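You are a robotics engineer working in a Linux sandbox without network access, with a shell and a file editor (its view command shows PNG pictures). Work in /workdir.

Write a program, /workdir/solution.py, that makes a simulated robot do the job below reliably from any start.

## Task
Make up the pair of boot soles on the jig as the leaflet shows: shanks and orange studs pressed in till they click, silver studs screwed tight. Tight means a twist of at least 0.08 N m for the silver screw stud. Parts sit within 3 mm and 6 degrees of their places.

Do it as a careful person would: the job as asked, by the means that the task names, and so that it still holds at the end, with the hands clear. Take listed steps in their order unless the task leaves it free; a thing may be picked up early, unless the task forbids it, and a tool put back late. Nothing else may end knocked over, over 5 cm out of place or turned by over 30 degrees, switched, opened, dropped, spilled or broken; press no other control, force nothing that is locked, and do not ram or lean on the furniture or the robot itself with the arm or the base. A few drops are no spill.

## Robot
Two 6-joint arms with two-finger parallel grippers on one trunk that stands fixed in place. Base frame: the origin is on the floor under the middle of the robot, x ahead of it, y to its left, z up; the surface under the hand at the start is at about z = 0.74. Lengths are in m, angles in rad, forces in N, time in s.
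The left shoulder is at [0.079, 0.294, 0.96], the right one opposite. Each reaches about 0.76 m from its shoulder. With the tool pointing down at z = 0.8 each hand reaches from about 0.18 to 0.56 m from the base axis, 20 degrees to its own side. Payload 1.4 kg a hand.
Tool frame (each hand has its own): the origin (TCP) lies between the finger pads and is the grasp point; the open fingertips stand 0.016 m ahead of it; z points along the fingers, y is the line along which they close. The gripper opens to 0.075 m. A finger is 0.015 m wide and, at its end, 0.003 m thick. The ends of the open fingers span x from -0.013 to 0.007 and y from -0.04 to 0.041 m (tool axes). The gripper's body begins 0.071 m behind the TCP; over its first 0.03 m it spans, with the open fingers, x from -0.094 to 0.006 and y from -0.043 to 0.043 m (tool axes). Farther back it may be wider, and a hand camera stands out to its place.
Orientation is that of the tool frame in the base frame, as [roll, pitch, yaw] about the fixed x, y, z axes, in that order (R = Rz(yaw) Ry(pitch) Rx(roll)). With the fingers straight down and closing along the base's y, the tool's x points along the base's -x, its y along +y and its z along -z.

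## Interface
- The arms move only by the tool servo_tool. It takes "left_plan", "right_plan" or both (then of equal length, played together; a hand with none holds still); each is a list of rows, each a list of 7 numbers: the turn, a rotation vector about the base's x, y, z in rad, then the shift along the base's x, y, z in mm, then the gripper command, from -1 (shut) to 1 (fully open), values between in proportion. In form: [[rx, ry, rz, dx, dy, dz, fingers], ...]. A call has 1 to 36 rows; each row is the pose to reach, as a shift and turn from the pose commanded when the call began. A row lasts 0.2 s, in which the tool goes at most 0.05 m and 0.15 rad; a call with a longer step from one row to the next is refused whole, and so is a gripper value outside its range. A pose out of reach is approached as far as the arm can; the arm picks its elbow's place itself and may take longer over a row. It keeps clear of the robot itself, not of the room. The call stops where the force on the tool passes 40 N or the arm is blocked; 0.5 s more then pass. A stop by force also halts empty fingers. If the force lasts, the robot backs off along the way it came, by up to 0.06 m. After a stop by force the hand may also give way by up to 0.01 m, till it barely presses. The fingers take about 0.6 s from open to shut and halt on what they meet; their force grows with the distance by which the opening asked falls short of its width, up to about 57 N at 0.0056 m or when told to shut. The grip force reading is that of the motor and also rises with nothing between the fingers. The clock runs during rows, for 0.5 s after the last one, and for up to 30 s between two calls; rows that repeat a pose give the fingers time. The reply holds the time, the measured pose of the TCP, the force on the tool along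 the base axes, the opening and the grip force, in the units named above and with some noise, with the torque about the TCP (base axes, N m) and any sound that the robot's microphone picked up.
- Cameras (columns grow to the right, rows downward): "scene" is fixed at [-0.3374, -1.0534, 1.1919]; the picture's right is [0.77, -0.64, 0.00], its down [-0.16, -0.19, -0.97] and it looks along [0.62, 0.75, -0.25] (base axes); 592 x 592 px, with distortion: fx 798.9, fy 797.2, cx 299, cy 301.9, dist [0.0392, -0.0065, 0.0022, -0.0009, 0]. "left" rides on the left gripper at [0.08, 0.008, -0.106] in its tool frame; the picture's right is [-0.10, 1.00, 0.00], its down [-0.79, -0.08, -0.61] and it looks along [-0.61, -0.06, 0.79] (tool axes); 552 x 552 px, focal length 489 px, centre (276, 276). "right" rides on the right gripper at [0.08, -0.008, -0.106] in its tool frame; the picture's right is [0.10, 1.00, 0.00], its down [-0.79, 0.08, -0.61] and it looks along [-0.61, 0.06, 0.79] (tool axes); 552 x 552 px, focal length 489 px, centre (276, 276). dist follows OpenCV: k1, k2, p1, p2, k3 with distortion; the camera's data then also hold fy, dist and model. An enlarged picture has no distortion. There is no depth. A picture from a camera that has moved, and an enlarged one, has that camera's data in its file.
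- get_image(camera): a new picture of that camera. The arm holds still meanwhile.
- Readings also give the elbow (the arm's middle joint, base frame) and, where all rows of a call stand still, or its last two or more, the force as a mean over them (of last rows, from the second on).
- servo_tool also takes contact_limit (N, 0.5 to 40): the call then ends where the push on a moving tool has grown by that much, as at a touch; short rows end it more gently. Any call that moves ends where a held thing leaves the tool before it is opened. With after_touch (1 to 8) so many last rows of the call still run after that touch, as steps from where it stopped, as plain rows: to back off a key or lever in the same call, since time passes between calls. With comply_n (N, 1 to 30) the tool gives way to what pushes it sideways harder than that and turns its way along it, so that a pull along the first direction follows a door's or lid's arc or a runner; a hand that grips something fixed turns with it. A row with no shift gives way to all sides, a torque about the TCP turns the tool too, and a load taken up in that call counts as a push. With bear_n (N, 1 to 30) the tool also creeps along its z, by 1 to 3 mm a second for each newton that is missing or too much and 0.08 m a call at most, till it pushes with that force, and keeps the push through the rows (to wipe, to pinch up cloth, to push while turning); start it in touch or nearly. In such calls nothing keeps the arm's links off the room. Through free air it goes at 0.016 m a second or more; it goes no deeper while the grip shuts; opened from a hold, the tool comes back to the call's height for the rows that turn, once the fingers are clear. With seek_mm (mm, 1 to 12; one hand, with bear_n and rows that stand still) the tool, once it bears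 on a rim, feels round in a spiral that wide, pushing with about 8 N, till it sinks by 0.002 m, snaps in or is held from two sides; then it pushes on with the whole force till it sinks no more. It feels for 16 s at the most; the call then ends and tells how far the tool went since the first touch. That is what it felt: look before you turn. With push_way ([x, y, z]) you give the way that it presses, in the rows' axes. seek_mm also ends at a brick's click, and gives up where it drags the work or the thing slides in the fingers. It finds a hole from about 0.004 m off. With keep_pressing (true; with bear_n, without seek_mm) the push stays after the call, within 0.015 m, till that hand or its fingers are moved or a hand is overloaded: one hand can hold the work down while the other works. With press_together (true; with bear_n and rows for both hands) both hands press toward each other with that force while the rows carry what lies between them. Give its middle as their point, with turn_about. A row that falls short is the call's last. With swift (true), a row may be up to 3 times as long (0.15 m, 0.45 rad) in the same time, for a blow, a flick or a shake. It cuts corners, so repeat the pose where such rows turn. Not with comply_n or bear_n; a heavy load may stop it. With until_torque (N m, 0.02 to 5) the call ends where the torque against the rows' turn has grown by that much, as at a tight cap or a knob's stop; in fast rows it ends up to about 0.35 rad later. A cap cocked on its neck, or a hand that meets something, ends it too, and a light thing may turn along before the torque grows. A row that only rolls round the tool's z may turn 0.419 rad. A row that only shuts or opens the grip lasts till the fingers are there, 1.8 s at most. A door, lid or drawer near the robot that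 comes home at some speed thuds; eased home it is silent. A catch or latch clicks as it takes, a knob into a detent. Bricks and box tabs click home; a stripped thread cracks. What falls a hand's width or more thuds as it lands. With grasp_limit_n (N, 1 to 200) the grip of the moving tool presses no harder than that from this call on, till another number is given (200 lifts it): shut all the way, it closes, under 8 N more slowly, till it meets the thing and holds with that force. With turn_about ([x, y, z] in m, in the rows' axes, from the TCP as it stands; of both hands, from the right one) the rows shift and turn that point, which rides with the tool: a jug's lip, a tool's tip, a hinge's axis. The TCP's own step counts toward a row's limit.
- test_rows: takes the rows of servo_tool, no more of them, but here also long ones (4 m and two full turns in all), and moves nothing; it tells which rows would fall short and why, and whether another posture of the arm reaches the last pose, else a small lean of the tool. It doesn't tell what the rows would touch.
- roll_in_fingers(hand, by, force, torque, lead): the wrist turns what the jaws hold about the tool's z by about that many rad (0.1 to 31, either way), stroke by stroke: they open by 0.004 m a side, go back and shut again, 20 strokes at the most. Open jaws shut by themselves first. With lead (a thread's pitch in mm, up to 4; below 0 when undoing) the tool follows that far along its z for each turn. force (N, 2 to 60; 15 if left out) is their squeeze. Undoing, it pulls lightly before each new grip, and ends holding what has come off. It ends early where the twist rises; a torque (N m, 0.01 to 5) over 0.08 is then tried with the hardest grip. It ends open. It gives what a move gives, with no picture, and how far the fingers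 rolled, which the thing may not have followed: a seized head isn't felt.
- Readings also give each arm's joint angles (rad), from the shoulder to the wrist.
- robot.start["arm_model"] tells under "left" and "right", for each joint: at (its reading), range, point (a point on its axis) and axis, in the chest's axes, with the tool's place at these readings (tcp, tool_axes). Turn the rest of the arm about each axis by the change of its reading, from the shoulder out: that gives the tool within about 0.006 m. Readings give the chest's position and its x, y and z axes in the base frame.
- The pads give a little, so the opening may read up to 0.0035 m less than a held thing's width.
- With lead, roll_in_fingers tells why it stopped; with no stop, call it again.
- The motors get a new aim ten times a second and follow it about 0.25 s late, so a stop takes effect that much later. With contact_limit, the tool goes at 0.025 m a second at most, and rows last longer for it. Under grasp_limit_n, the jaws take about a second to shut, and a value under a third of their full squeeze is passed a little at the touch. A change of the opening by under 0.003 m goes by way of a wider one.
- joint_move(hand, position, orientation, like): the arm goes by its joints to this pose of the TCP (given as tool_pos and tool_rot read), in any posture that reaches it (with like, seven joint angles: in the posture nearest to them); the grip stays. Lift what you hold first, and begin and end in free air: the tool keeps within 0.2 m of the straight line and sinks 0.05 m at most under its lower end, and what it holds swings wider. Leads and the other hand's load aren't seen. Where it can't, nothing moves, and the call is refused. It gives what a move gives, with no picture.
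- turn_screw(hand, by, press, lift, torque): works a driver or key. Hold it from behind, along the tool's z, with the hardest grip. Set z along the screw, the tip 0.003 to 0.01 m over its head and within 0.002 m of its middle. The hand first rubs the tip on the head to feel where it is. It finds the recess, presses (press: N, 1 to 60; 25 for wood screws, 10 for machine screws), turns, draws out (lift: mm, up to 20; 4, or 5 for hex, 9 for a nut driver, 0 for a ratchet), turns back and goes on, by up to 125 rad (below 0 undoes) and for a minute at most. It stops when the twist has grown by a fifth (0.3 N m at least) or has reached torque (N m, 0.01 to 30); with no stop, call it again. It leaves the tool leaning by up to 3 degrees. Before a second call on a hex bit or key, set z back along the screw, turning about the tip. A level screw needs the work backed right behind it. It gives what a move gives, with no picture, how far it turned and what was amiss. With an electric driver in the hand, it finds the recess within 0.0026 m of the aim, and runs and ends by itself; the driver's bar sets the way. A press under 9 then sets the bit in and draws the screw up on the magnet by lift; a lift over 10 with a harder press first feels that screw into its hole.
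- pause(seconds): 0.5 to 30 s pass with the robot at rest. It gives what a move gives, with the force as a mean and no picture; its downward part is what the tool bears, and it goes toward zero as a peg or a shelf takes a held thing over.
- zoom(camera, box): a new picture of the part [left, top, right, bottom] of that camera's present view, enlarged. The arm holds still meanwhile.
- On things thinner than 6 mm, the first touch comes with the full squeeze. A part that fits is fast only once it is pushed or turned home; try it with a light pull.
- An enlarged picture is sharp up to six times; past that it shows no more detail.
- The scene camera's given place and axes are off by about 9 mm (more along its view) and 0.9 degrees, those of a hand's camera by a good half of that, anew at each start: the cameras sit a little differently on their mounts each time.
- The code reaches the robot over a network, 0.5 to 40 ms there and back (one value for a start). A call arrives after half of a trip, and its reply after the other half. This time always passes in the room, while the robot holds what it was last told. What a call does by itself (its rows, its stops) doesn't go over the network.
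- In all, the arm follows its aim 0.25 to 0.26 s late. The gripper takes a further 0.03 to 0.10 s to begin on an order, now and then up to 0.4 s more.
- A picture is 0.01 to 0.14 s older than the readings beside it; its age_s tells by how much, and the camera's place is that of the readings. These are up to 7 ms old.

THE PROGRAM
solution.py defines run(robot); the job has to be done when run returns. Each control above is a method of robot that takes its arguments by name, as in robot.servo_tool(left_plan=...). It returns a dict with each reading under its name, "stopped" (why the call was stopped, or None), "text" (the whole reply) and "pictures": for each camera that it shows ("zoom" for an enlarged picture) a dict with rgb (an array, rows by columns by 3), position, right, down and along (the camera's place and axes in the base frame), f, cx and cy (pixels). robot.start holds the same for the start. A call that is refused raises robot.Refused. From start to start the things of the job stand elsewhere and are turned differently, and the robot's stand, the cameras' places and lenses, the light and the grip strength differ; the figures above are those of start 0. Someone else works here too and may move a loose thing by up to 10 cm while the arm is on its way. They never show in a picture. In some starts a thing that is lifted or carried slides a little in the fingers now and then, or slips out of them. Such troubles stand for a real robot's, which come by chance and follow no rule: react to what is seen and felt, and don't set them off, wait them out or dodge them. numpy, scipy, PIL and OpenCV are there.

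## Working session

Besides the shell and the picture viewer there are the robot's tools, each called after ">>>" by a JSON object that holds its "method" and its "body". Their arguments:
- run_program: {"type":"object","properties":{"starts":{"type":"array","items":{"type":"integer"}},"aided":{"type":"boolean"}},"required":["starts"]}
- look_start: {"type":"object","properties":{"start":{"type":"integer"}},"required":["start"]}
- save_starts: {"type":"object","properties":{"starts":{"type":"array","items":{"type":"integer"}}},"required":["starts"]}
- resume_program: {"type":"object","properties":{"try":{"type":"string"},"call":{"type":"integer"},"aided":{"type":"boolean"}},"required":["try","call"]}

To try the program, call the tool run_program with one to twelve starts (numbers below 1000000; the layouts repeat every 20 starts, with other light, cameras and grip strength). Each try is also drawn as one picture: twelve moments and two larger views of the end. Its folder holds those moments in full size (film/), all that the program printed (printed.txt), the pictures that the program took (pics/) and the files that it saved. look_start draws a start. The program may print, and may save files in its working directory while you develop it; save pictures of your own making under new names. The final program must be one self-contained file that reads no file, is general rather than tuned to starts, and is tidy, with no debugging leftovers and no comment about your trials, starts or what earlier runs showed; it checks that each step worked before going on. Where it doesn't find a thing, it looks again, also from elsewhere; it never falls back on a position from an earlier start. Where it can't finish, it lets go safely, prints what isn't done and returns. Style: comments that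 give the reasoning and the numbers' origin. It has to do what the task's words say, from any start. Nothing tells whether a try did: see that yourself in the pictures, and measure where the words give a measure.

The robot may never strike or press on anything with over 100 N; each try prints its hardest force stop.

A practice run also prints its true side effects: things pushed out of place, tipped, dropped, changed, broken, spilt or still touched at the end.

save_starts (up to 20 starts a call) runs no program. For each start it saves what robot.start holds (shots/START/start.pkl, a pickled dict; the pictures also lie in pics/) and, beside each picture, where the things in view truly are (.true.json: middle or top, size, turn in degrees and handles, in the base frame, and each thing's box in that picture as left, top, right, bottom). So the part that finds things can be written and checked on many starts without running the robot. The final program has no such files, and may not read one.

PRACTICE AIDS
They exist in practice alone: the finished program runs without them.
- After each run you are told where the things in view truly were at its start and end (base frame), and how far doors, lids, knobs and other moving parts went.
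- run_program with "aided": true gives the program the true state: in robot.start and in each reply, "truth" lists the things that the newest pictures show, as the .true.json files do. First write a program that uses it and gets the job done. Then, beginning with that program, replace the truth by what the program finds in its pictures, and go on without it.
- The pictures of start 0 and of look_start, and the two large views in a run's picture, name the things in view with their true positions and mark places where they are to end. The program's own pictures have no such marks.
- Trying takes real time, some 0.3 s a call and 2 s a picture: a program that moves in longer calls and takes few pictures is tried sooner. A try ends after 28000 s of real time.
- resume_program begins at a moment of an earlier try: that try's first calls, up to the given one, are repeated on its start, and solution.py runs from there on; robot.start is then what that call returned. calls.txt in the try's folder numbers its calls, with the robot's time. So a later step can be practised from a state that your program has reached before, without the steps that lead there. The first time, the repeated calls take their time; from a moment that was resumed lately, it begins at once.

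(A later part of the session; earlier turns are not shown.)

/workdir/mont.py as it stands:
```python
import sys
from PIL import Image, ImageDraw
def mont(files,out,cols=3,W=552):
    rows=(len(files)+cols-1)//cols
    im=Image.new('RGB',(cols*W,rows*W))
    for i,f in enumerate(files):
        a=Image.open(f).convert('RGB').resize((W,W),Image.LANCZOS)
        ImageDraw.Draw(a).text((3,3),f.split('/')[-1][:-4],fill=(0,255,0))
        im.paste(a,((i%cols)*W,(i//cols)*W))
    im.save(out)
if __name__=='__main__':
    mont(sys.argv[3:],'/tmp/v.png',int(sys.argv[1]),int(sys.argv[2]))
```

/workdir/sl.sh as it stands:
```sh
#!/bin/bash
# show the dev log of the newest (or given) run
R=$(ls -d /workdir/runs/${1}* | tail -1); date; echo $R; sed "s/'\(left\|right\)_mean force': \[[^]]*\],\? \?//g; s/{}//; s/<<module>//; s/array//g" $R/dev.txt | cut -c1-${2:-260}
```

View /tmp/v.png

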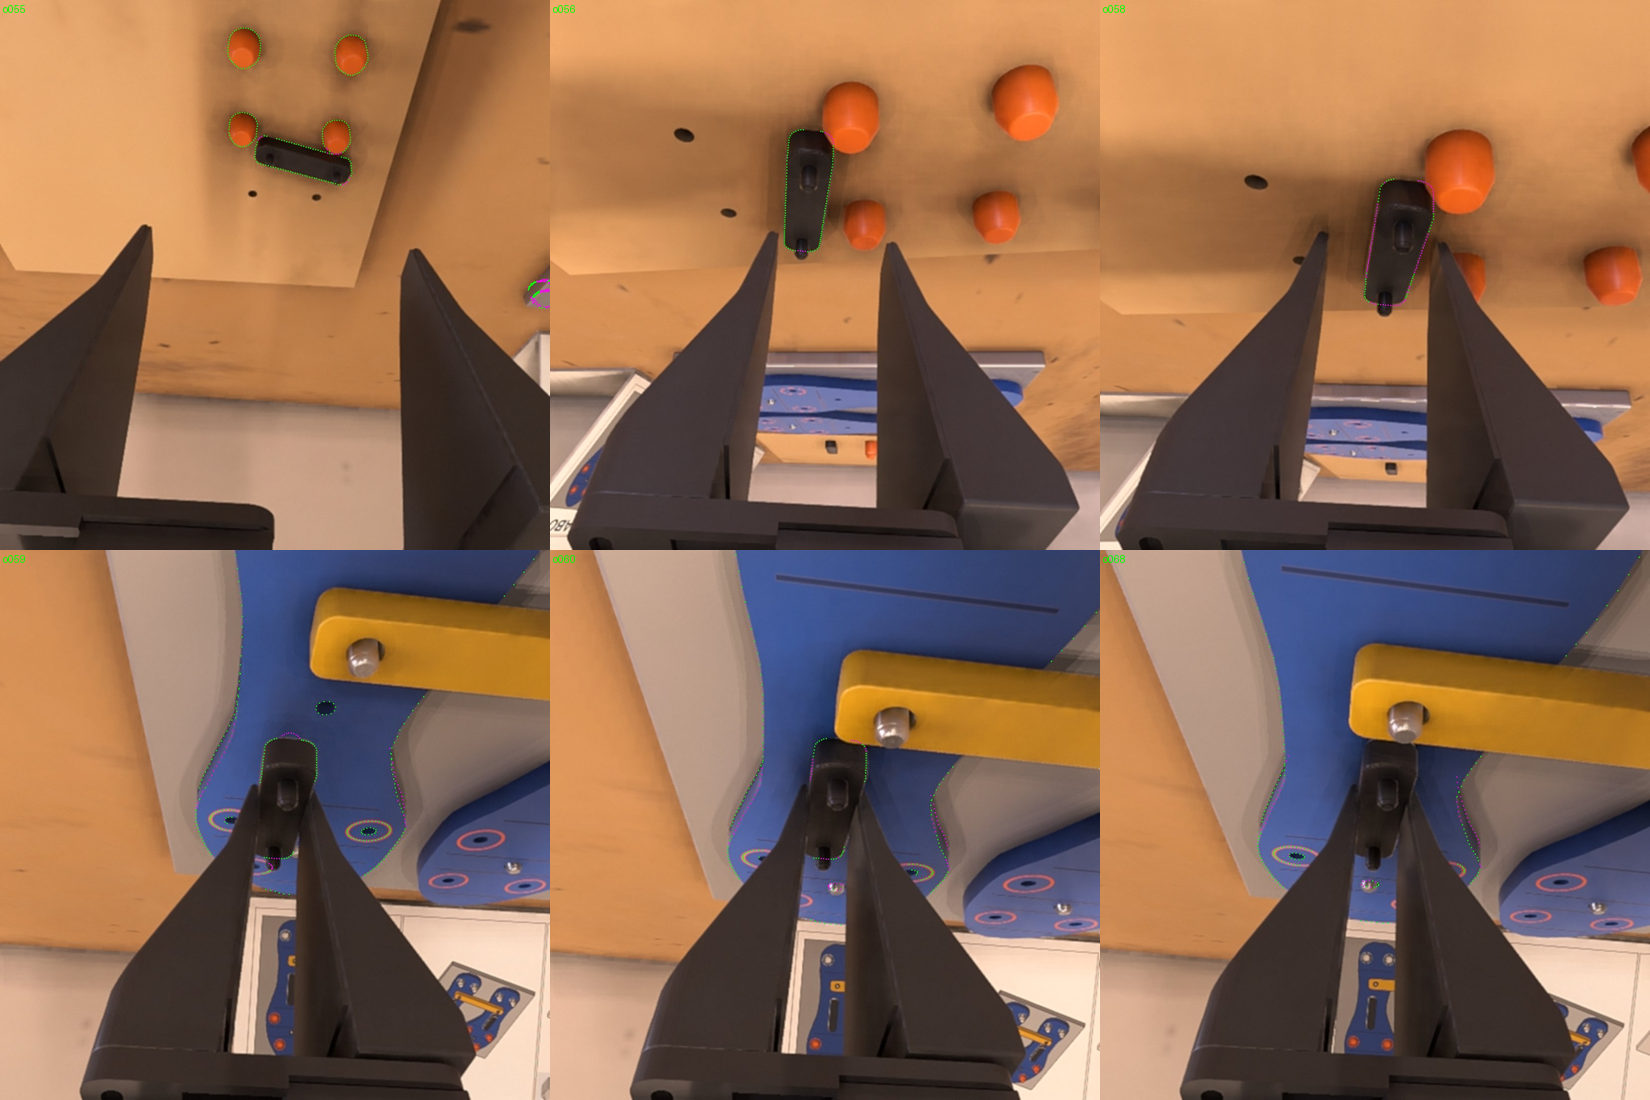

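```bash
cd /workdir; ./sl.sh 041_start109 200 | awk '/===== 3/{p=1} /===== 4/{p=0} p' | grep -v "fit fits_on\|fit measure\|fit see_jig" | head -120; grep -n "class Bar" -A75 src/c_vision.py | head -150
```

```text
===== 3 right clamp bar 17:27:43
   PLAN clamp bar turn 180 shift 0 [43.0 42.0 0.0]
#77 t=150.2  right go<take<once  (18, ([204.1, -1.8, -113.3])) -> [651.4 -317.8 789.3] F [-2.2, -0.2, 0.5] M [0.0, 0.04, 0.02] w 0.0651 0.0   6.5s
#78 pic 31 right ['see_loose', 'take'] 1.7s
   fit see_loose share 0.89 n 238 x [-0.4 2.3 0.3 0.0 -0.1 -0.2 -0.7 0.0] doubt [0.3 0.5 0.2 0.3 0.1 0.3] T [679.1 -312.5 752.8] [-0.0 -0.1 -87.2]
#79 t=152.7  right land<take<once  (9, ([10.3, 7.6, -22.2])) -> [662.3 -310.1 768.4] F [-2.4, -0.9, 0.2] M [-0.01, 0.03, 0.03] w 0.0651 0.1   2.7s
   LAND lead [0.8 0.5 -3.0] [-0.4 -0.3 -0.3] off [0.6 0.2 1.4] [0.2 -0.5 -0.2]
#80 pic 32 right ['see_loose', 'take'] 2.4s
   fit see_loose share 0.61 n 154 x [0.9 2.8 -0.3 0.1 -0.0 0.2 0.3 -0.0] doubt [0.3 0.7 0.2 0.3 0.1 0.4] T [681.9 -313.2 752.5] [-0.0 -0.1 -87.0]
#81 t=153.9  right press<take<once  (3, ([-6.4, 1.8, -11.9])) -> [660.8 -309.8 763.4] F [-1.0, -0.3, 1.7] M [0.01, -0.01, 0.03] w 0.065 0.0   3.2s
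   PRESS (2,)  moved [-1.4 0.3 -5.1] [-0.1 0.4 -0.1]
#82 pic 33 right ['see_loose', 'take'] 1.5s
   fit see_loose share 0.54 n 134 x [-0.8 -2.3 -0.2 0.0 0.2 0.3 -0.4 -0.3] doubt [0.3 0.6 0.2 0.3 0.2 0.4] T [679.6 -312.6 752.6] [0.1 -0.0 -86.8]
#83 t=156.6  right land<settle<take  (10, ([7.4, -1.1, 9.4])) -> [665.5 -309.6 765.9] F [-0.9, 0.1, 0.3] M [0.0, 0.03, -0.03] w 0.0651 0.1   4.8s
   LAND lead [-0.6 0.6 -3.4] [-0.1 0.1 -0.1] off [2.3 -0.0 0.6] [-0.4 -0.6 -0.3]
#84 t=159.2  right land<settle<take  (10, ([-1.4, 0.0, -0.4])) -> [663.1 -310.1 765.7] F [1.9, -0.4, 0.5] M [0.02, 0.04, -0.02] w 0.0651 0.1   2.7s
   LAND lead [-0.7 0.9 -3.6] [0.1 0.0 -0.2] off [0.0 -0.6 0.3] [-0.3 0.1 0.2]
#85 t=160.7  right jaws<take<once  (3, ([0.0, 0.0, 0.0])) -> [665.8 -309.1 764.8] F [-1.1, -0.6, 0.7] M [0.05, 0.0, -0.03] w 0.0266 1.3   5.0s
#86 t=162.1  right jaws<take<once  (3, ([0.0, 0.0, 0.0])) -> [664.1 -309.7 765.3] F [-1.2, 0.0, -0.2] M [0.02, -0.01, 0.0] w 0.0645 0.1   2.2s
PRINT Trying again: the clamp bar lay askew.
#87 t=163.5  right go<search<locate  (4, ([1.8, -0.8, 25.3])) -> [663.0 -309.3 781.8] F [1.2, -0.3, -0.2] M [0.03, 0.0, 0.01] w 0.0645 0.1   2.3s
#88 t=167.9  right go<search<locate  (19, ([-215.8, -5.7, 113.1])) -> [447.4 -315.7 903.3] F [0.0, 0.1, 0.5] M [-0.04, 0.02, 0.0] w 0.075 0.1   4.4s
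#89 pic 34 right ['search', 'locate'] 1.2s
   PLAN clamp bar turn 180 shift 0 [43.0 24.0 0.0]
#90 t=173.5  right go<take<once  (17, ([210.1, -4.7, -113.5])) -> [658.8 -321.7 789.7] F [-1.1, -1.0, 0.6] M [0.02, 0.06, 0.01] w 0.049 0.1   6.4s
#91 pic 35 right ['see_loose', 'take'] 2.2s
   fit see_loose share 0.27 n 71 x [0.7 -13.1 -3.0 0.0 -0.1 0.0 0.6 0.0] doubt [1.8 0.6 0.7 0.3 0.3 0.3] T [671.1 -321.8 749.5] [-0.0 -0.1 -66.7]
PRINT Trying again: the clamp bar is no longer where it was seen.
   PLAN clamp bar turn 180 shift 20 [43.0 12.0 0.0]
#92 t=176.1  right go<take<once  (4, ([0.3, -1.6, 24.8])) -> [657.7 -322.2 804.5] F [0.9, 0.1, -0.6] M [-0.01, -0.04, 0.01] w 0.049 0.2   2.8s
#93 t=178.7  right go<take<once  (10, ([-23.0, -3.8, -23.6])) -> [634.8 -325.4 789.8] F [-1.7, -0.6, 0.4] M [0.03, 0.06, 0.06] w 0.0417 0.1   2.5s
#94 pic 36 right ['see_loose', 'take'] 1.4s
   fit see_loose share 0.93 n 261 x [1.5 0.7 -0.8 0.1 -0.4 -0.2 0.2 0.1] doubt [0.5 0.2 0.2 0.3 0.1 0.1] T [669.0 -341.7 751.7] [-0.2 -0.4 -67.2]
#95 t=181.2  right land<take<once  (9, ([9.3, 5.1, -23.0])) -> [644.9 -322.1 768.3] F [-2.0, -0.4, 0.0] M [0.04, 0.0, 0.05] w 0.0417 0.0   2.5s
   LAND lead [0.7 1.0 -2.7] [-0.4 -0.2 -0.1] off [0.7 -1.8 1.7] [-0.1 -0.4 -0.0]
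#96 pic 37 right ['see_loose', 'take'] 1.0s
   fit see_loose share 0.51 n 119 x [0.9 0.4 0.1 0.1 0.0 -0.1 0.4 -0.3] doubt [0.7 0.3 0.2 0.3 0.1 0.2] T [669.7 -342.4 751.8] [-0.1 -0.5 -67.3]
#97 t=182.4  right press<take<once  (3, ([-5.9, 1.8, -11.2])) -> [644.1 -321.4 764.6] F [-1.2, -0.5, 1.9] M [-0.01, 0.01, 0.01] w 0.0417 0.0   3.9s
   PRESS (2,)  moved [-0.8 0.7 -3.8] [0.2 0.5 0.0]
#98 pic 38 right ['see_loose', 'take'] 1.3s
   fit see_loose share 0.45 n 99 x [-2.8 -1.8 -0.5 -0.0 0.3 -0.3 -1.4 -0.2] doubt [0.6 0.8 0.1 0.3 0.1 0.8] T [666.9 -340.5 752.6] [0.1 -0.3 -67.6]
#99 t=185.1  right land<settle<take  (10, ([4.6, 1.2, 9.9])) -> [644.9 -318.2 766.9] F [-2.6, -1.7, 0.8] M [0.01, 0.02, 0.03] w 0.0417 0.1   4.2s
   LAND lead [-0.2 0.9 -3.0] [-0.3 -0.1 -0.2] off [1.6 0.2 0.5] [-0.1 -0.2 0.2]
#100 t=187.6  right land<settle<take  (10, ([-1.0, -0.1, -0.3])) -> [642.0 -318.4 767.3] F [-1.5, 0.2, 0.1] M [-0.02, 0.02, 0.04] w 0.0417 0.0   3.6s
   LAND lead [0.5 0.9 -3.5] [-0.2 -0.1 -0.1] off [-1.2 -0.1 0.9] [-0.1 0.0 -0.0]
#101 t=189.2  right jaws<take<once  (3, ([0.0, 0.0, 0.0])) -> [642.8 -318.1 767.0] F [-1.4, -1.0, 1.5] M [0.01, 0.01, 0.01] w 0.0261 0.0   1.4s
#102 t=190.5  right jaws<take<once  (3, ([0.0, 0.0, 0.0])) -> [642.7 -318.1 766.7] F [0.7, 0.1, -0.1] M [0.01, 0.02, 0.07] w 0.0418 0.0   1.2s
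PRINT Trying again: the clamp bar lay askew.
#103 t=191.9  right go<search<locate  (4, ([-0.2, -0.6, 25.3])) -> [641.0 -318.5 780.0] F [-1.1, -0.1, -2.0] M [-0.03, -0.03, -0.01] w 0.0418 0.1   1.3s
#104 t=196.3  right go<search<locate  (19, ([-144.1, 2.7, 107.5])) -> [498.5 -316.5 898.0] F [0.4, 0.5, 0.8] M [0.01, 0.02, 0.02] w 0.075 0.1   4.8s
#105 pic 39 right ['search', 'locate'] 2.0s
   PLAN clamp bar turn 180 shift 20 [41.0 12.0 0.0]
#106 t=203.8  right go<take<once  (17, ([134.3, -9.3, -107.7])) -> [631.0 -325.9 790.0] F [-0.5, -0.7, 0.5] M [0.04, 0.02, 0.0] w 0.0418 0.1   6.8s
#107 pic 40 right ['see_loose', 'take'] 1.4s
   fit see_loose share 0.93 n 267 x [3.0 2.5 -0.6 0.1 -0.4 -0.5 -0.0 0.1] doubt [0.5 0.2 0.3 0.3 0.1 0.1] T [668.5 -341.4 751.9] [-0.2 -0.4 -67.2]
#108 t=206.2  right land<take<once  (9, ([12.6, 5.9, -22.6])) -> [645.1 -319.7 769.9] F [1.6, 0.1, -0.1] M [0.03, 0.06, 0.01] w 0.0418 0.0   3.0s
   LAND lead [1.2 1.1 -3.0] [-0.4 -0.4 -0.2] off [1.3 0.3 2.6] [0.1 0.1 0.2]
#109 pic 41 right ['see_loose', 'take'] 1.4s
   fit see_loose share 0.62 n 145 x [1.9 1.7 0.0 0.1 -0.1 -0.1 0.4 -0.2] doubt [0.6 0.2 0.2 0.3 0.1 0.1] T [670.8 -342.5 751.9] [-0.1 -0.6 -67.2]
#110 t=207.5  right press<take<once  (3, ([-7.6, 0.9, -11.8])) -> [643.1 -319.0 765.1] F [0.2, 0.1, 1.6] M [0.06, 0.01, 0.04] w 0.0418 0.1   5.0s
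   PRESS (2,)  moved [-1.9 0.7 -4.9] [0.0 0.4 -0.1]
#111 pic 42 right ['see_loose', 'take'] 2.7s
   fit see_loose share 0.44 n 101 x [-2.5 -1.2 -0.3 -0.0 0.2 0.1 -0.3 0.7] doubt [0.5 0.2 0.2 0.3 0.1 0.2] T [668.8 -340.7 752.7] [-0.0 -0.5 -67.1]
#112 t=210.1  right land<settle<take  (10, ([7.5, -0.0, 9.6])) -> [645.9 -318.4 765.7] F [-0.8, -0.1, 1.3] M [-0.01, 0.05, 0.04] w 0.0418 0.0   4.5s
   LAND lead [0.3 0.7 -2.4] [-0.3 -0.2 -0.0] off [1.4 0.6 -0.9] [-0.1 -0.2 -0.2]
#113 t=212.7  right land<settle<take  (10, ([-0.9, -0.3, 0.6])) -> [643.6 -319.2 767.4] F [-1.3, 0.0, 0.3] M [0.02, 0.02, 0.0] w 0.0418 0.0   2.7s
   LAND lead [0.8 0.9 -2.9] [-0.2 -0.2 -0.1] off [-0.8 -0.3 0.8] [-0.2 -0.0 0.0]
#114 t=214.0  right jaws<take<once  (3, ([0.0, 0.0, 0.0])) -> [644.2 -318.9 767.0] F [-1.4, -0.4, 0.8] M [-0.01, 0.0, -0.01] w 0.0263 0.1   1.2s
#115 t=215.4  right jaws<take<once  (3, ([0.0, 0.0, 0.0])) -> [644.6 -318.9 766.7] F [-1.7, 0.0, 0.7] M [-0.02, -0.01, 0.03] w 0.0418 0.0   1.1s
PRINT Trying again: the clamp bar lay askew.
#116 t=216.8  right go<search<locate  (4, ([-0.1, -0.7, 24.4])) -> [642.3 -319.8 785.3] F [6.5, 0.4, -1.8] M [-0.04, 0.07, -0.03] w 0.0418 0.2   1.6s
#117 t=221.2  right go<search<locate  (19, ([-145.9, 3.5, 107.6])) -> [498.2 -316.4 898.3] F [-0.6, -0.4, 0.8] M [-0.01, 0.04, 0.01] w 0.0751 0.1   4.1s
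#118 pic 43 right ['search', 'locate'] 1.7s
   PLAN clamp bar turn 180 shift 0 [43.0 12.0 0.0]
#119 t=229.1  right go<take<once  (17, ([141.8, -27.1, -108.2])) -> [639.7 -343.8 790.0] F [8.6, 1.2, -0.1] M [0.01, 0.12, -0.04] w 0.0422 0.1   6.9s
#120 pic 44 right ['see_loose', 'take'] 1.1s
   fit see_loose share 0.94 n 282 x [4.2 2.7 0.1 0.1 -0.5 -0.5 0.0 0.3] doubt [0.3 0.2 0.2 0.3 0.1 0.1] T [668.8 -342.5 752.6] [-0.2 -0.5 -67.3]
#121 t=231.6  right land<take<once  (9, ([12.2, 4.7, -22.4])) -> [653.5 -338.4 768.6] F [0.9, 0.0, 0.9] M [0.02, 0.03, 0.02] w 0.0422 0.0   1.8s
   LAND lead [-0.1 0.9 -2.7] [-0.4 -0.1 -0.1] off [1.5 0.8 1.1] [0.1 -0.3 -0.1]
#122 pic 45 right ['see_loose', 'take'] 1.2s
   fit see_loose share 0.49 n 147 x [0.3 1.6 -0.3 0.1 -0.0 0.0 0.6 -0.3] doubt [0.5 0.2 0.2 0.2 0.1 0.2] T [670.4 -342.2 752.3] [-0.1 -0.6 -67.3]
#123 t=232.8  right press<take<once  (3, ([-6.0, 2.0, -11.6])) -> [653.3 -338.1 764.4] F [1.5, 0.0, 1.6] M [0.0, 0.02, -0.02] w 0.0422 0.4   3.3s
   PRESS (2,)  moved [-0.2 0.3 -4.2] [0.0 0.1 -0.1]
#124 pic 46 right ['see_loose', 'take'] 1.3s
   fit see_loose share 0.39 n 112 x [-1.6 -0.5 -0.4 0.1 0.1 0.3 -0.4 0.2] doubt [0.5 0.3 0.1 0.2 0.1 0.2] T [669.4 -340.9 752.7] [0.1 -0.5 -67.0]
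#125 t=235.5  right land<settle<take  (10, ([5.7, -0.8, 9.5])) -> [653.2 -338.0 766.5] F [-0.9, -0.2, 1.5] M [0.02, 0.01, 0.04] w 0.0422 0.1   4.7s
   LAND lead [-0.5 1.1 -2.8] [-0.3 -0.1 0.1] off [0.6 -0.4 0.3] [-0.1 -0.0 -0.3]
#126 t=236.8  right jaws<take<once  (3, ([0.0, 0.0, 0.0])) -> [653.8 -338.2 766.3] F [-1.0, -0.9, 0.5] M [0.06, 0.02, 0.05] w 0.0171 53.3   2.5s
#127 t=244.7  right go<enter<once  (36, ([-140.1, 334.6, 38.5])) -> [505.6 -7.0 795.9] F [-1.5, -0.7, -1.0] M [-0.01, 0.06, -0.01] w 0.017 53.1   10.3s
#128 t=245.7  right go<enter<once  (2, ([0.0, 0.0, 0.0])) -> [505.7 -7.0 796.1] F [-1.1, -1.3, -1.5] M [-0.02, 0.03, 0.01] w 0.017 52.6   1.2s
#129 pic 47 right ['see_work', 'enter'] 2.1s
#130 t=248.4  right land<feel<enter  (10, ([6.6, 5.8, -1.2])) -> [513.5 -2.0 794.7] F [-2.3, -0.9, -1.4] M [-0.03, 0.02, 0.01] w 0.017 52.7   4.0s
   LAND lead [7.9 1.3 6.3] [1.3 -1.5 0.2] off [0.3 -1.3 0.1] [-0.2 0.3 0.1]
#131 t=249.5  right press<feel<enter  (3, ([-4.3, -4.5, -10.5])) -> [513.4 -1.5 792.0] F [-1.2, -2.1, 0.2] M [0.07, 0.0, 0.02] w 0.017 53.1   2.3s
   PRESS (2,)  moved [0.2 0.5 -2.7] [-0.4 -0.2 -0.1]
#132 pic 48 right ['see_work', 'feel'] 1.4s
   MISS clamp bar [[-3.6, -5.3, 14.2], [-3.3, -5.5, 14.4]] lean [0.1 0.2 -0.2] held [8.7 0.5 22.8] tilt 43.3
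#133 t=252.6  right land<enter<once  (10, ([5.0, 13.5, 10.0])) -> [514.7 7.9 794.5] F [-0.7, -0.6, -1.7] M [-0.03, 0.04, 0.05] w 0.017 52.7   5.1s
   LAND lead [7.3 1.2 6.0] [1.3 -1.3 0.1] off [1.0 -0.1 0.4] [0.1 -0.2 0.2]
#134 pic 49 right ['see_work', 'enter'] 1.0s
#135 t=255.6  right land<enter<once  (10, ([-0.5, -0.2, 0.4])) -> [514.6 8.0 795.3] F [-1.3, -1.4, -1.5] M [-0.03, 0.03, 0.01] w 0.017 52.4   3.1s
   LAND lead [6.7 1.2 5.7] [1.3 -1.3 0.2] off [1.0 -0.0 0.6] [-0.1 0.0 -0.2]
#136 pic 50 right ['see_work', 'enter'] 1.3s
#137 t=258.3  right land<enter<once  (10, ([-0.2, -0.7, -0.3])) -> [514.6 7.4 794.9] F [-1.6, -0.6, -1.6] M [-0.04, 0.06, -0.01] w 0.017 53.2   3.2s
   LAND lead [6.4 1.3 5.5] [1.3 -1.2 0.2] off [0.6 -0.0 0.2] [0.0 -0.3 -0.1]
#138 pic 51 right ['see_work', 'enter'] 1.2s
#139 t=261.2  right press<enter<once  (11, ([-4.4, -4.5, -10.6])) -> [514.1 5.5 785.3] F [1.2, 0.4, -0.6] M [0.0, 0.05, 0.02] w 0.017 52.9   4.5s
   PRESS (2,) {'stir': 1.5} moved [-1.4 -1.4 -9.8] [-0.8 0.5 -0.1]
#140 pic 52 right ['see_work', 'enter'] 2.4s
   MISS clamp bar [[-0.3, -0.1, 8.4], [-0.2, -0.2, 6.8]] lean [-0.8 0.6 -0.1] held [9.8 0.3 20.8] tilt 42.5
#141 t=263.4  right creep<lower<once  (6, ([-0.9, 1.3, -10.4])) -> [513.7 6.6 777.3] F [0.1, -1.2, -0.4] M [0.03, -0.01, -0.05] w 0.017 53.1   3.9s
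   CREEP lower way [-0.1 1.6 -10.4] [0.9 -0.6 0.3] off [0.3 -0.5 2.5] [-0.1 0.0 0.1]
#142 pic 53 right ['see_work', 'lower'] 1.2s
   MISS clamp bar [[0.5, 0.8, -0.1], [-0.0, 1.1, 0.1]] lean [0.1 -0.2 0.3] held [9.7 0.4 20.8] tilt 43.3
#143 t=265.3  right jaws<let_go<lay  (3, ([0.0, 0.0, 0.0])) -> [514.0 7.2 776.6] F [0.8, 0.5, -0.2] M [-0.03, -0.02, 0.0] w 0.0301 0.0   2.3s
CHECKPOINT before 4 143
406:class Bar(Part):
407-    """Shifted or fallen, it may also lie on the table or the soles, slope down from their edges,
408-    or stand on its own edge."""
409-
410-    LIES = (np.eye(4), pose([0, 5 * MM, 9 * MM], rot([np.pi / 2, 0, 0])))
411-
412-    def find(self, view):
413-        fits = [fit for z in (BOARD_Z, TABLE_Z, JIG_Z + SOLE_THICK)
414-                for fit in self.fits_on(view, z, slack(8, 0.5, 0.1, 5), 24)]
415-        if fits and not good(fits[0], 25, 0.85):
416-            # Half its length over the board's edge, it slopes by 11 degrees; with its end on it, by 6.
417-            for z, slope, lie in product((BOARD_Z - 6 * MM, BOARD_Z + 8 * MM), (0, -9, 9), self.LIES):
418-                fits += self.fits_on(view, z, slack(8, 8, 5, 5), 24, pose(R=rot([0, slope * DEG, 0])) @ lie)
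419-        # One picture tells height poorly, so a less likely lie must fit clearly better.
420-        best = None
421-        for fit in fits:
422-            best = fit if good(fit, 1.1 * best.count if best else 25) else best
423-        return [best.T] if best else []
424-
425-
426-class Sole(Part):
427-    """Gripped at its waist, whose sides are parallel but run 3 degrees askew."""
428-
429-    def __init__(self, side):
430-        self.outline = sole_outline(side)
431-        super().__init__(
432-            side + " sole", np.vstack([self.outline, self.outline - UP * SOLE_THICK]), 51, 360,
433-            list(zip(on_sole(side, PIN_HOLES), (HEEL_PIN, TOE_PIN))),
434-            lambda view: view.channel("blue") > 0.35, sole_marks(side), middle=MIDDLE, skews=(0, 10, 20),
435-            waist=pose(on_sole(side, (34, -3.8)) - UP * SOLE_THICK, rot(UP * SIDES[side] * 3 * DEG)),
436-            least_tilt=28, top=SOLE_THICK, pegged=False)
437-
438-    def hide(self, view, T):
439-        for z in (0, -SOLE_THICK / 2, -SOLE_THICK):
440-            view.hide(T, self.outline + UP * z, convex=False)
441-
442-    def sight(self, view):
443-        T = find_shape(view, self.mask(view), self.outline, BOARD_Z + SOLE_THICK, np.arange(-90, 90, 4) * DEG)
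444-        fit = Fit(view, self.marks, T, slack(15, 12, 4, 4), MIDDLE, 28)
445-        return fit if good(fit, 300, 0.7) else None
446-
447-    def find(self, view):
448-        fit = self.sight(view)
449-        return [fit.T] if fit else []
450-
451-
452-def above_ground(view, channel):
453-    """A channel less its middle value in the picture, which is the wood's."""
454-    return view.channel(channel) - np.median(view.channel(channel)[view.hidden == 0])
455-
456-
457-# The masks' limits lie about halfway between the wood and the part.
458-SOLES = {side: Sole(side) for side in SIDES}
459-BAR = Bar("clamp bar", BAR_BODY, 18, 180, [(np.array([x, 0, 0]), HEEL_PIN - SOLE_THICK) for x in (-PIN_Y, PIN_Y)],
460-          lambda v: (v.channel("yellow") > 0.75) & (v.channel("orange") < 0.5), bar_marks,
461-          skews=range(0, 55, 3), shifts=(0, 20, 40), pegged=False)
462-SHANK_PEGS = [(np.array([x * MM, 0, 0]), PEG_LENGTH) for x in (-20, 20)]
463-SHANK = Part("shank", SHANK_BODY, 13.4, 180, SHANK_PEGS, lambda v: above_ground(v, "dark") > 0.7,
464-             pegged_marks(SHANK_BODY, "dark", 0.2, SHANK_PEGS), rolls=range(0, 18, 2))
465-ORANGE_PEG = [(np.zeros(3), ORANGE_PEG_LENGTH)]
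466-ORANGE = Part("orange stud", ORANGE_BODY, 15, 6, ORANGE_PEG, lambda v: v.channel("orange") > 0.55,
467-              pegged_marks(ORANGE_BODY, "orange", 0.12, ORANGE_PEG), sure=0.6, pitch=0.3)
468-# The TCP lies 44 mm beside the wrist's axis and 185 mm below its middle. Leaning by 13 degrees
469-# puts the wrist right over the stud, so that it does the screwing nearly alone.
470-SILVER = Part("silver stud", SILVER_BODY, 15, 60, [(np.zeros(3), PEG_LENGTH)],
471-              lambda v: (above_ground(v, "grey") > 0.07) & (above_ground(v, "dark") < 0.9), silver_marks,
472-              least_tilt=13, entered=0.6 * MM, sure=0.6, pitch=0.3, turns=(0, 20, 40))
```

```bash
cd /workdir; python3 mont.py 3 550 $(for n in 30 31 33 34 35 36 38 39 43; do printf "runs/041_start109/o%03d.jpg " $n; done); cp /tmp/v.png /tmp/v1.png; python3 mont.py 3 550 $(for n in 44 46 54; do printf "runs/041_start109/o%03d.jpg " $n; done)
```

```text
(no output)
```

View /tmp/v1.png

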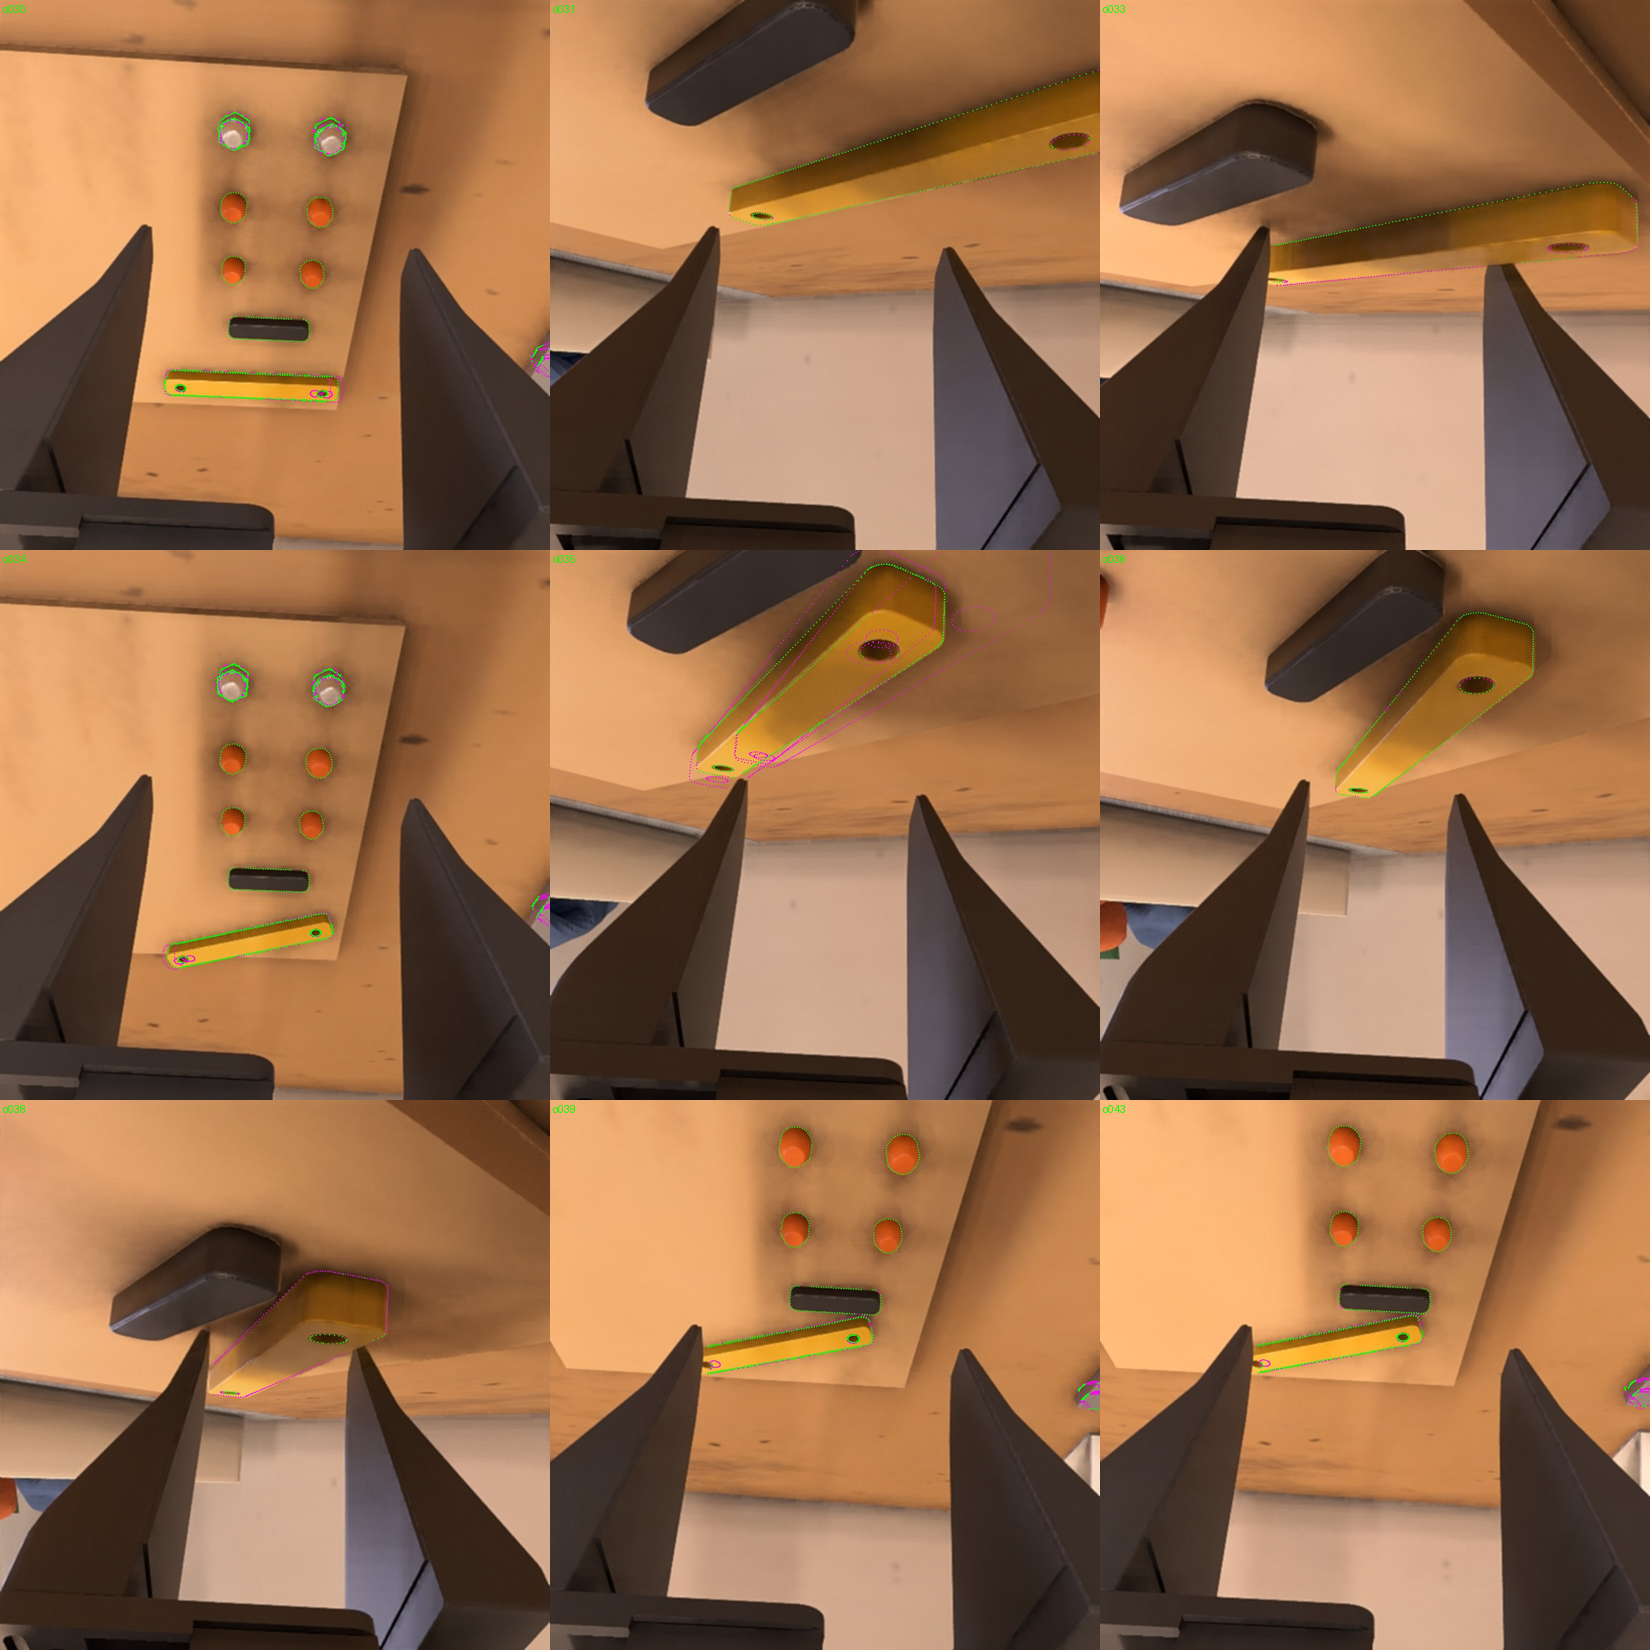

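View /tmp/v.png

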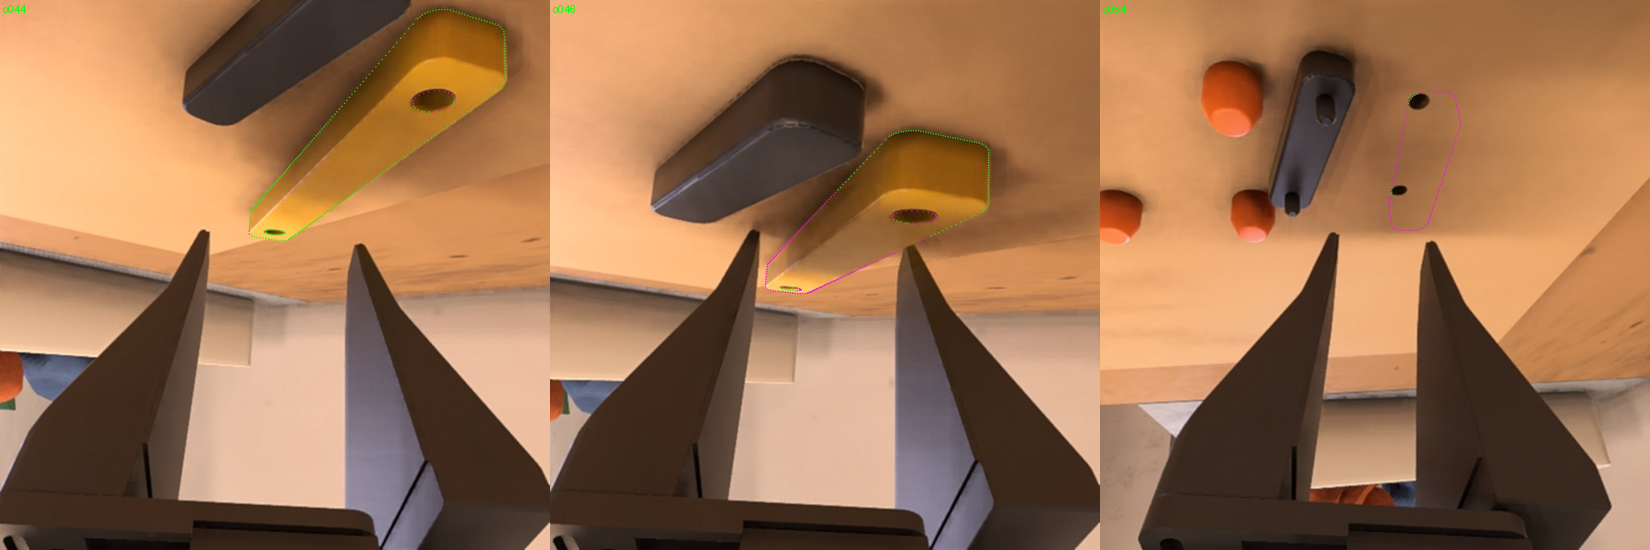

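```bash
cd /workdir; ls runs/041_start109/film; sed -n 330,405p src/c_vision.py; grep -n "" runs/041_start109/calls.txt | sed -n 125,130p | cut -c1-400
```

```text
00_0s.png
01_22s.png
02_48s.png
03_67s.png
04_96s.png
05_119s.png
06_153s.png
07_185s.png
08_233s.png
09_276s.png
10_345s.png
11_399s.png

    found = []
    for k in np.flatnonzero(stats[1:, cv2.CC_STAT_AREA] > 60) + 1:
        blob = labels == k
        centre = middle(blob)
        T = max((flat(*centre[:2], z, yaw) for yaw in yaws), key=lambda T: overlap(T, blob))
        # Perspective, and what the gripper hides, shift the middles of blob and silhouette alike.
        for _ in range(5):
            if overlap(T, blob) > 0.3:
                T = pose(centre - middle(silhouette(T))) @ T
        if overlap(T, blob) > 0.5:
            found.append(T)
    return found


def good(fit, count, share=0.6):
    return fit.count >= count and fit.share >= share


class Part:
    """A kind of loose part: its shape and looks, and how the fingers may take it.

    It is gripped across its x axis, at `waist`, where it is `width` wide, and looks the same again
    after a turn by `period`. `pins` lists where it meets what it is put on, as (point, height over
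    its seat at which they meet). A part that lies free may be gripped askew by one of `skews`
    (degrees), since the closing fingers turn it, and short of its waist by one of `shifts` (mm);
    one that stands in holes, by fingers that lean sideways by one of `rolls` (degrees)."""

    waist, middle = pose(UP * 0.7 * MM), np.zeros(3)
    pitch = 1.5         # degrees by which one picture may change its pitch in the fingers
    skews = rolls = shifts = (0,)
    turns = (0,)        # degrees by which the turn that its blob suggests may be wrong
    least_tilt = 25
    pegged = True
    sure = 0.75         # the share of its contours that a true fit meets
    top = 0.0           # height of its origin over the ground

    def __init__(self, name, body, width, period, pins, mask, marks, **more):
        self.name, self.body, self.width, self.period = name, body, width * MM, period * DEG
        self.pins, self.mask, self.marks = pins, mask, marks
        self.entered = 2 * MM
        self.__dict__.update(more)

    def hide(self, view, T):
        view.hide(T, self.body)

    def settled(self, T):
        """A measured pose, made level on the board or the table if it is nearly that."""
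        for z in (BOARD_Z + self.top, TABLE_Z + self.top):
            if abs(at(T, self.middle)[2] - z) < 4 * MM and lean_of(T) < 2 * DEG:
                return flat(*T[:2, 3], z, yaw_of(T))
        return T

    def unrolled(self, T):
        """A pose with any roll about the part's length taken out, as the closing fingers will do."""
        centre = (self.body.min(0) + self.body.max(0)) / 2
        return T @ about(centre, [-np.arctan2(T[2, 1], T[2, 2]), 0, 0])

    def footprint(self):
        hull = cv2.convexHull(self.body[:, :2].astype(np.float32), returnPoints=False)[:, 0]
        return along(self.body[hull] * [1, 1, 0], 3 * MM)[0]

    def fits_on(self, view, z, room, search, lie=np.eye(4)):
        """Fits for all parts of this kind that lie on the level z, in the pose `lie` give or take a turn."""
        found = []
        for T in find_bodies(view, self.mask(view), at(lie, self.body), z, np.arange(0, self.period, 6 * DEG)):
            fits = [Fit(view, self.marks, T @ pose(R=rot(UP * turn * DEG)) @ lie, room, search=search)
                    for turn in self.turns]
            found.append(max(fits, key=lambda fit: fit.count))
        return found

    def find(self, view):
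        """The poses of all parts of this kind that stand in the board's holes."""
        return [fit.T for fit in self.fits_on(view, BOARD_Z, slack(4, 0.5, 0.1, 5), 8) if good(fit, 25)]


125:125 235.5 s servo_tool
126:126 236.8 s servo_tool
127:127 244.7 s servo_tool
128:128 245.7 s servo_tool
129:129 245.7 s get_image
130:130 248.4 s servo_tool
```

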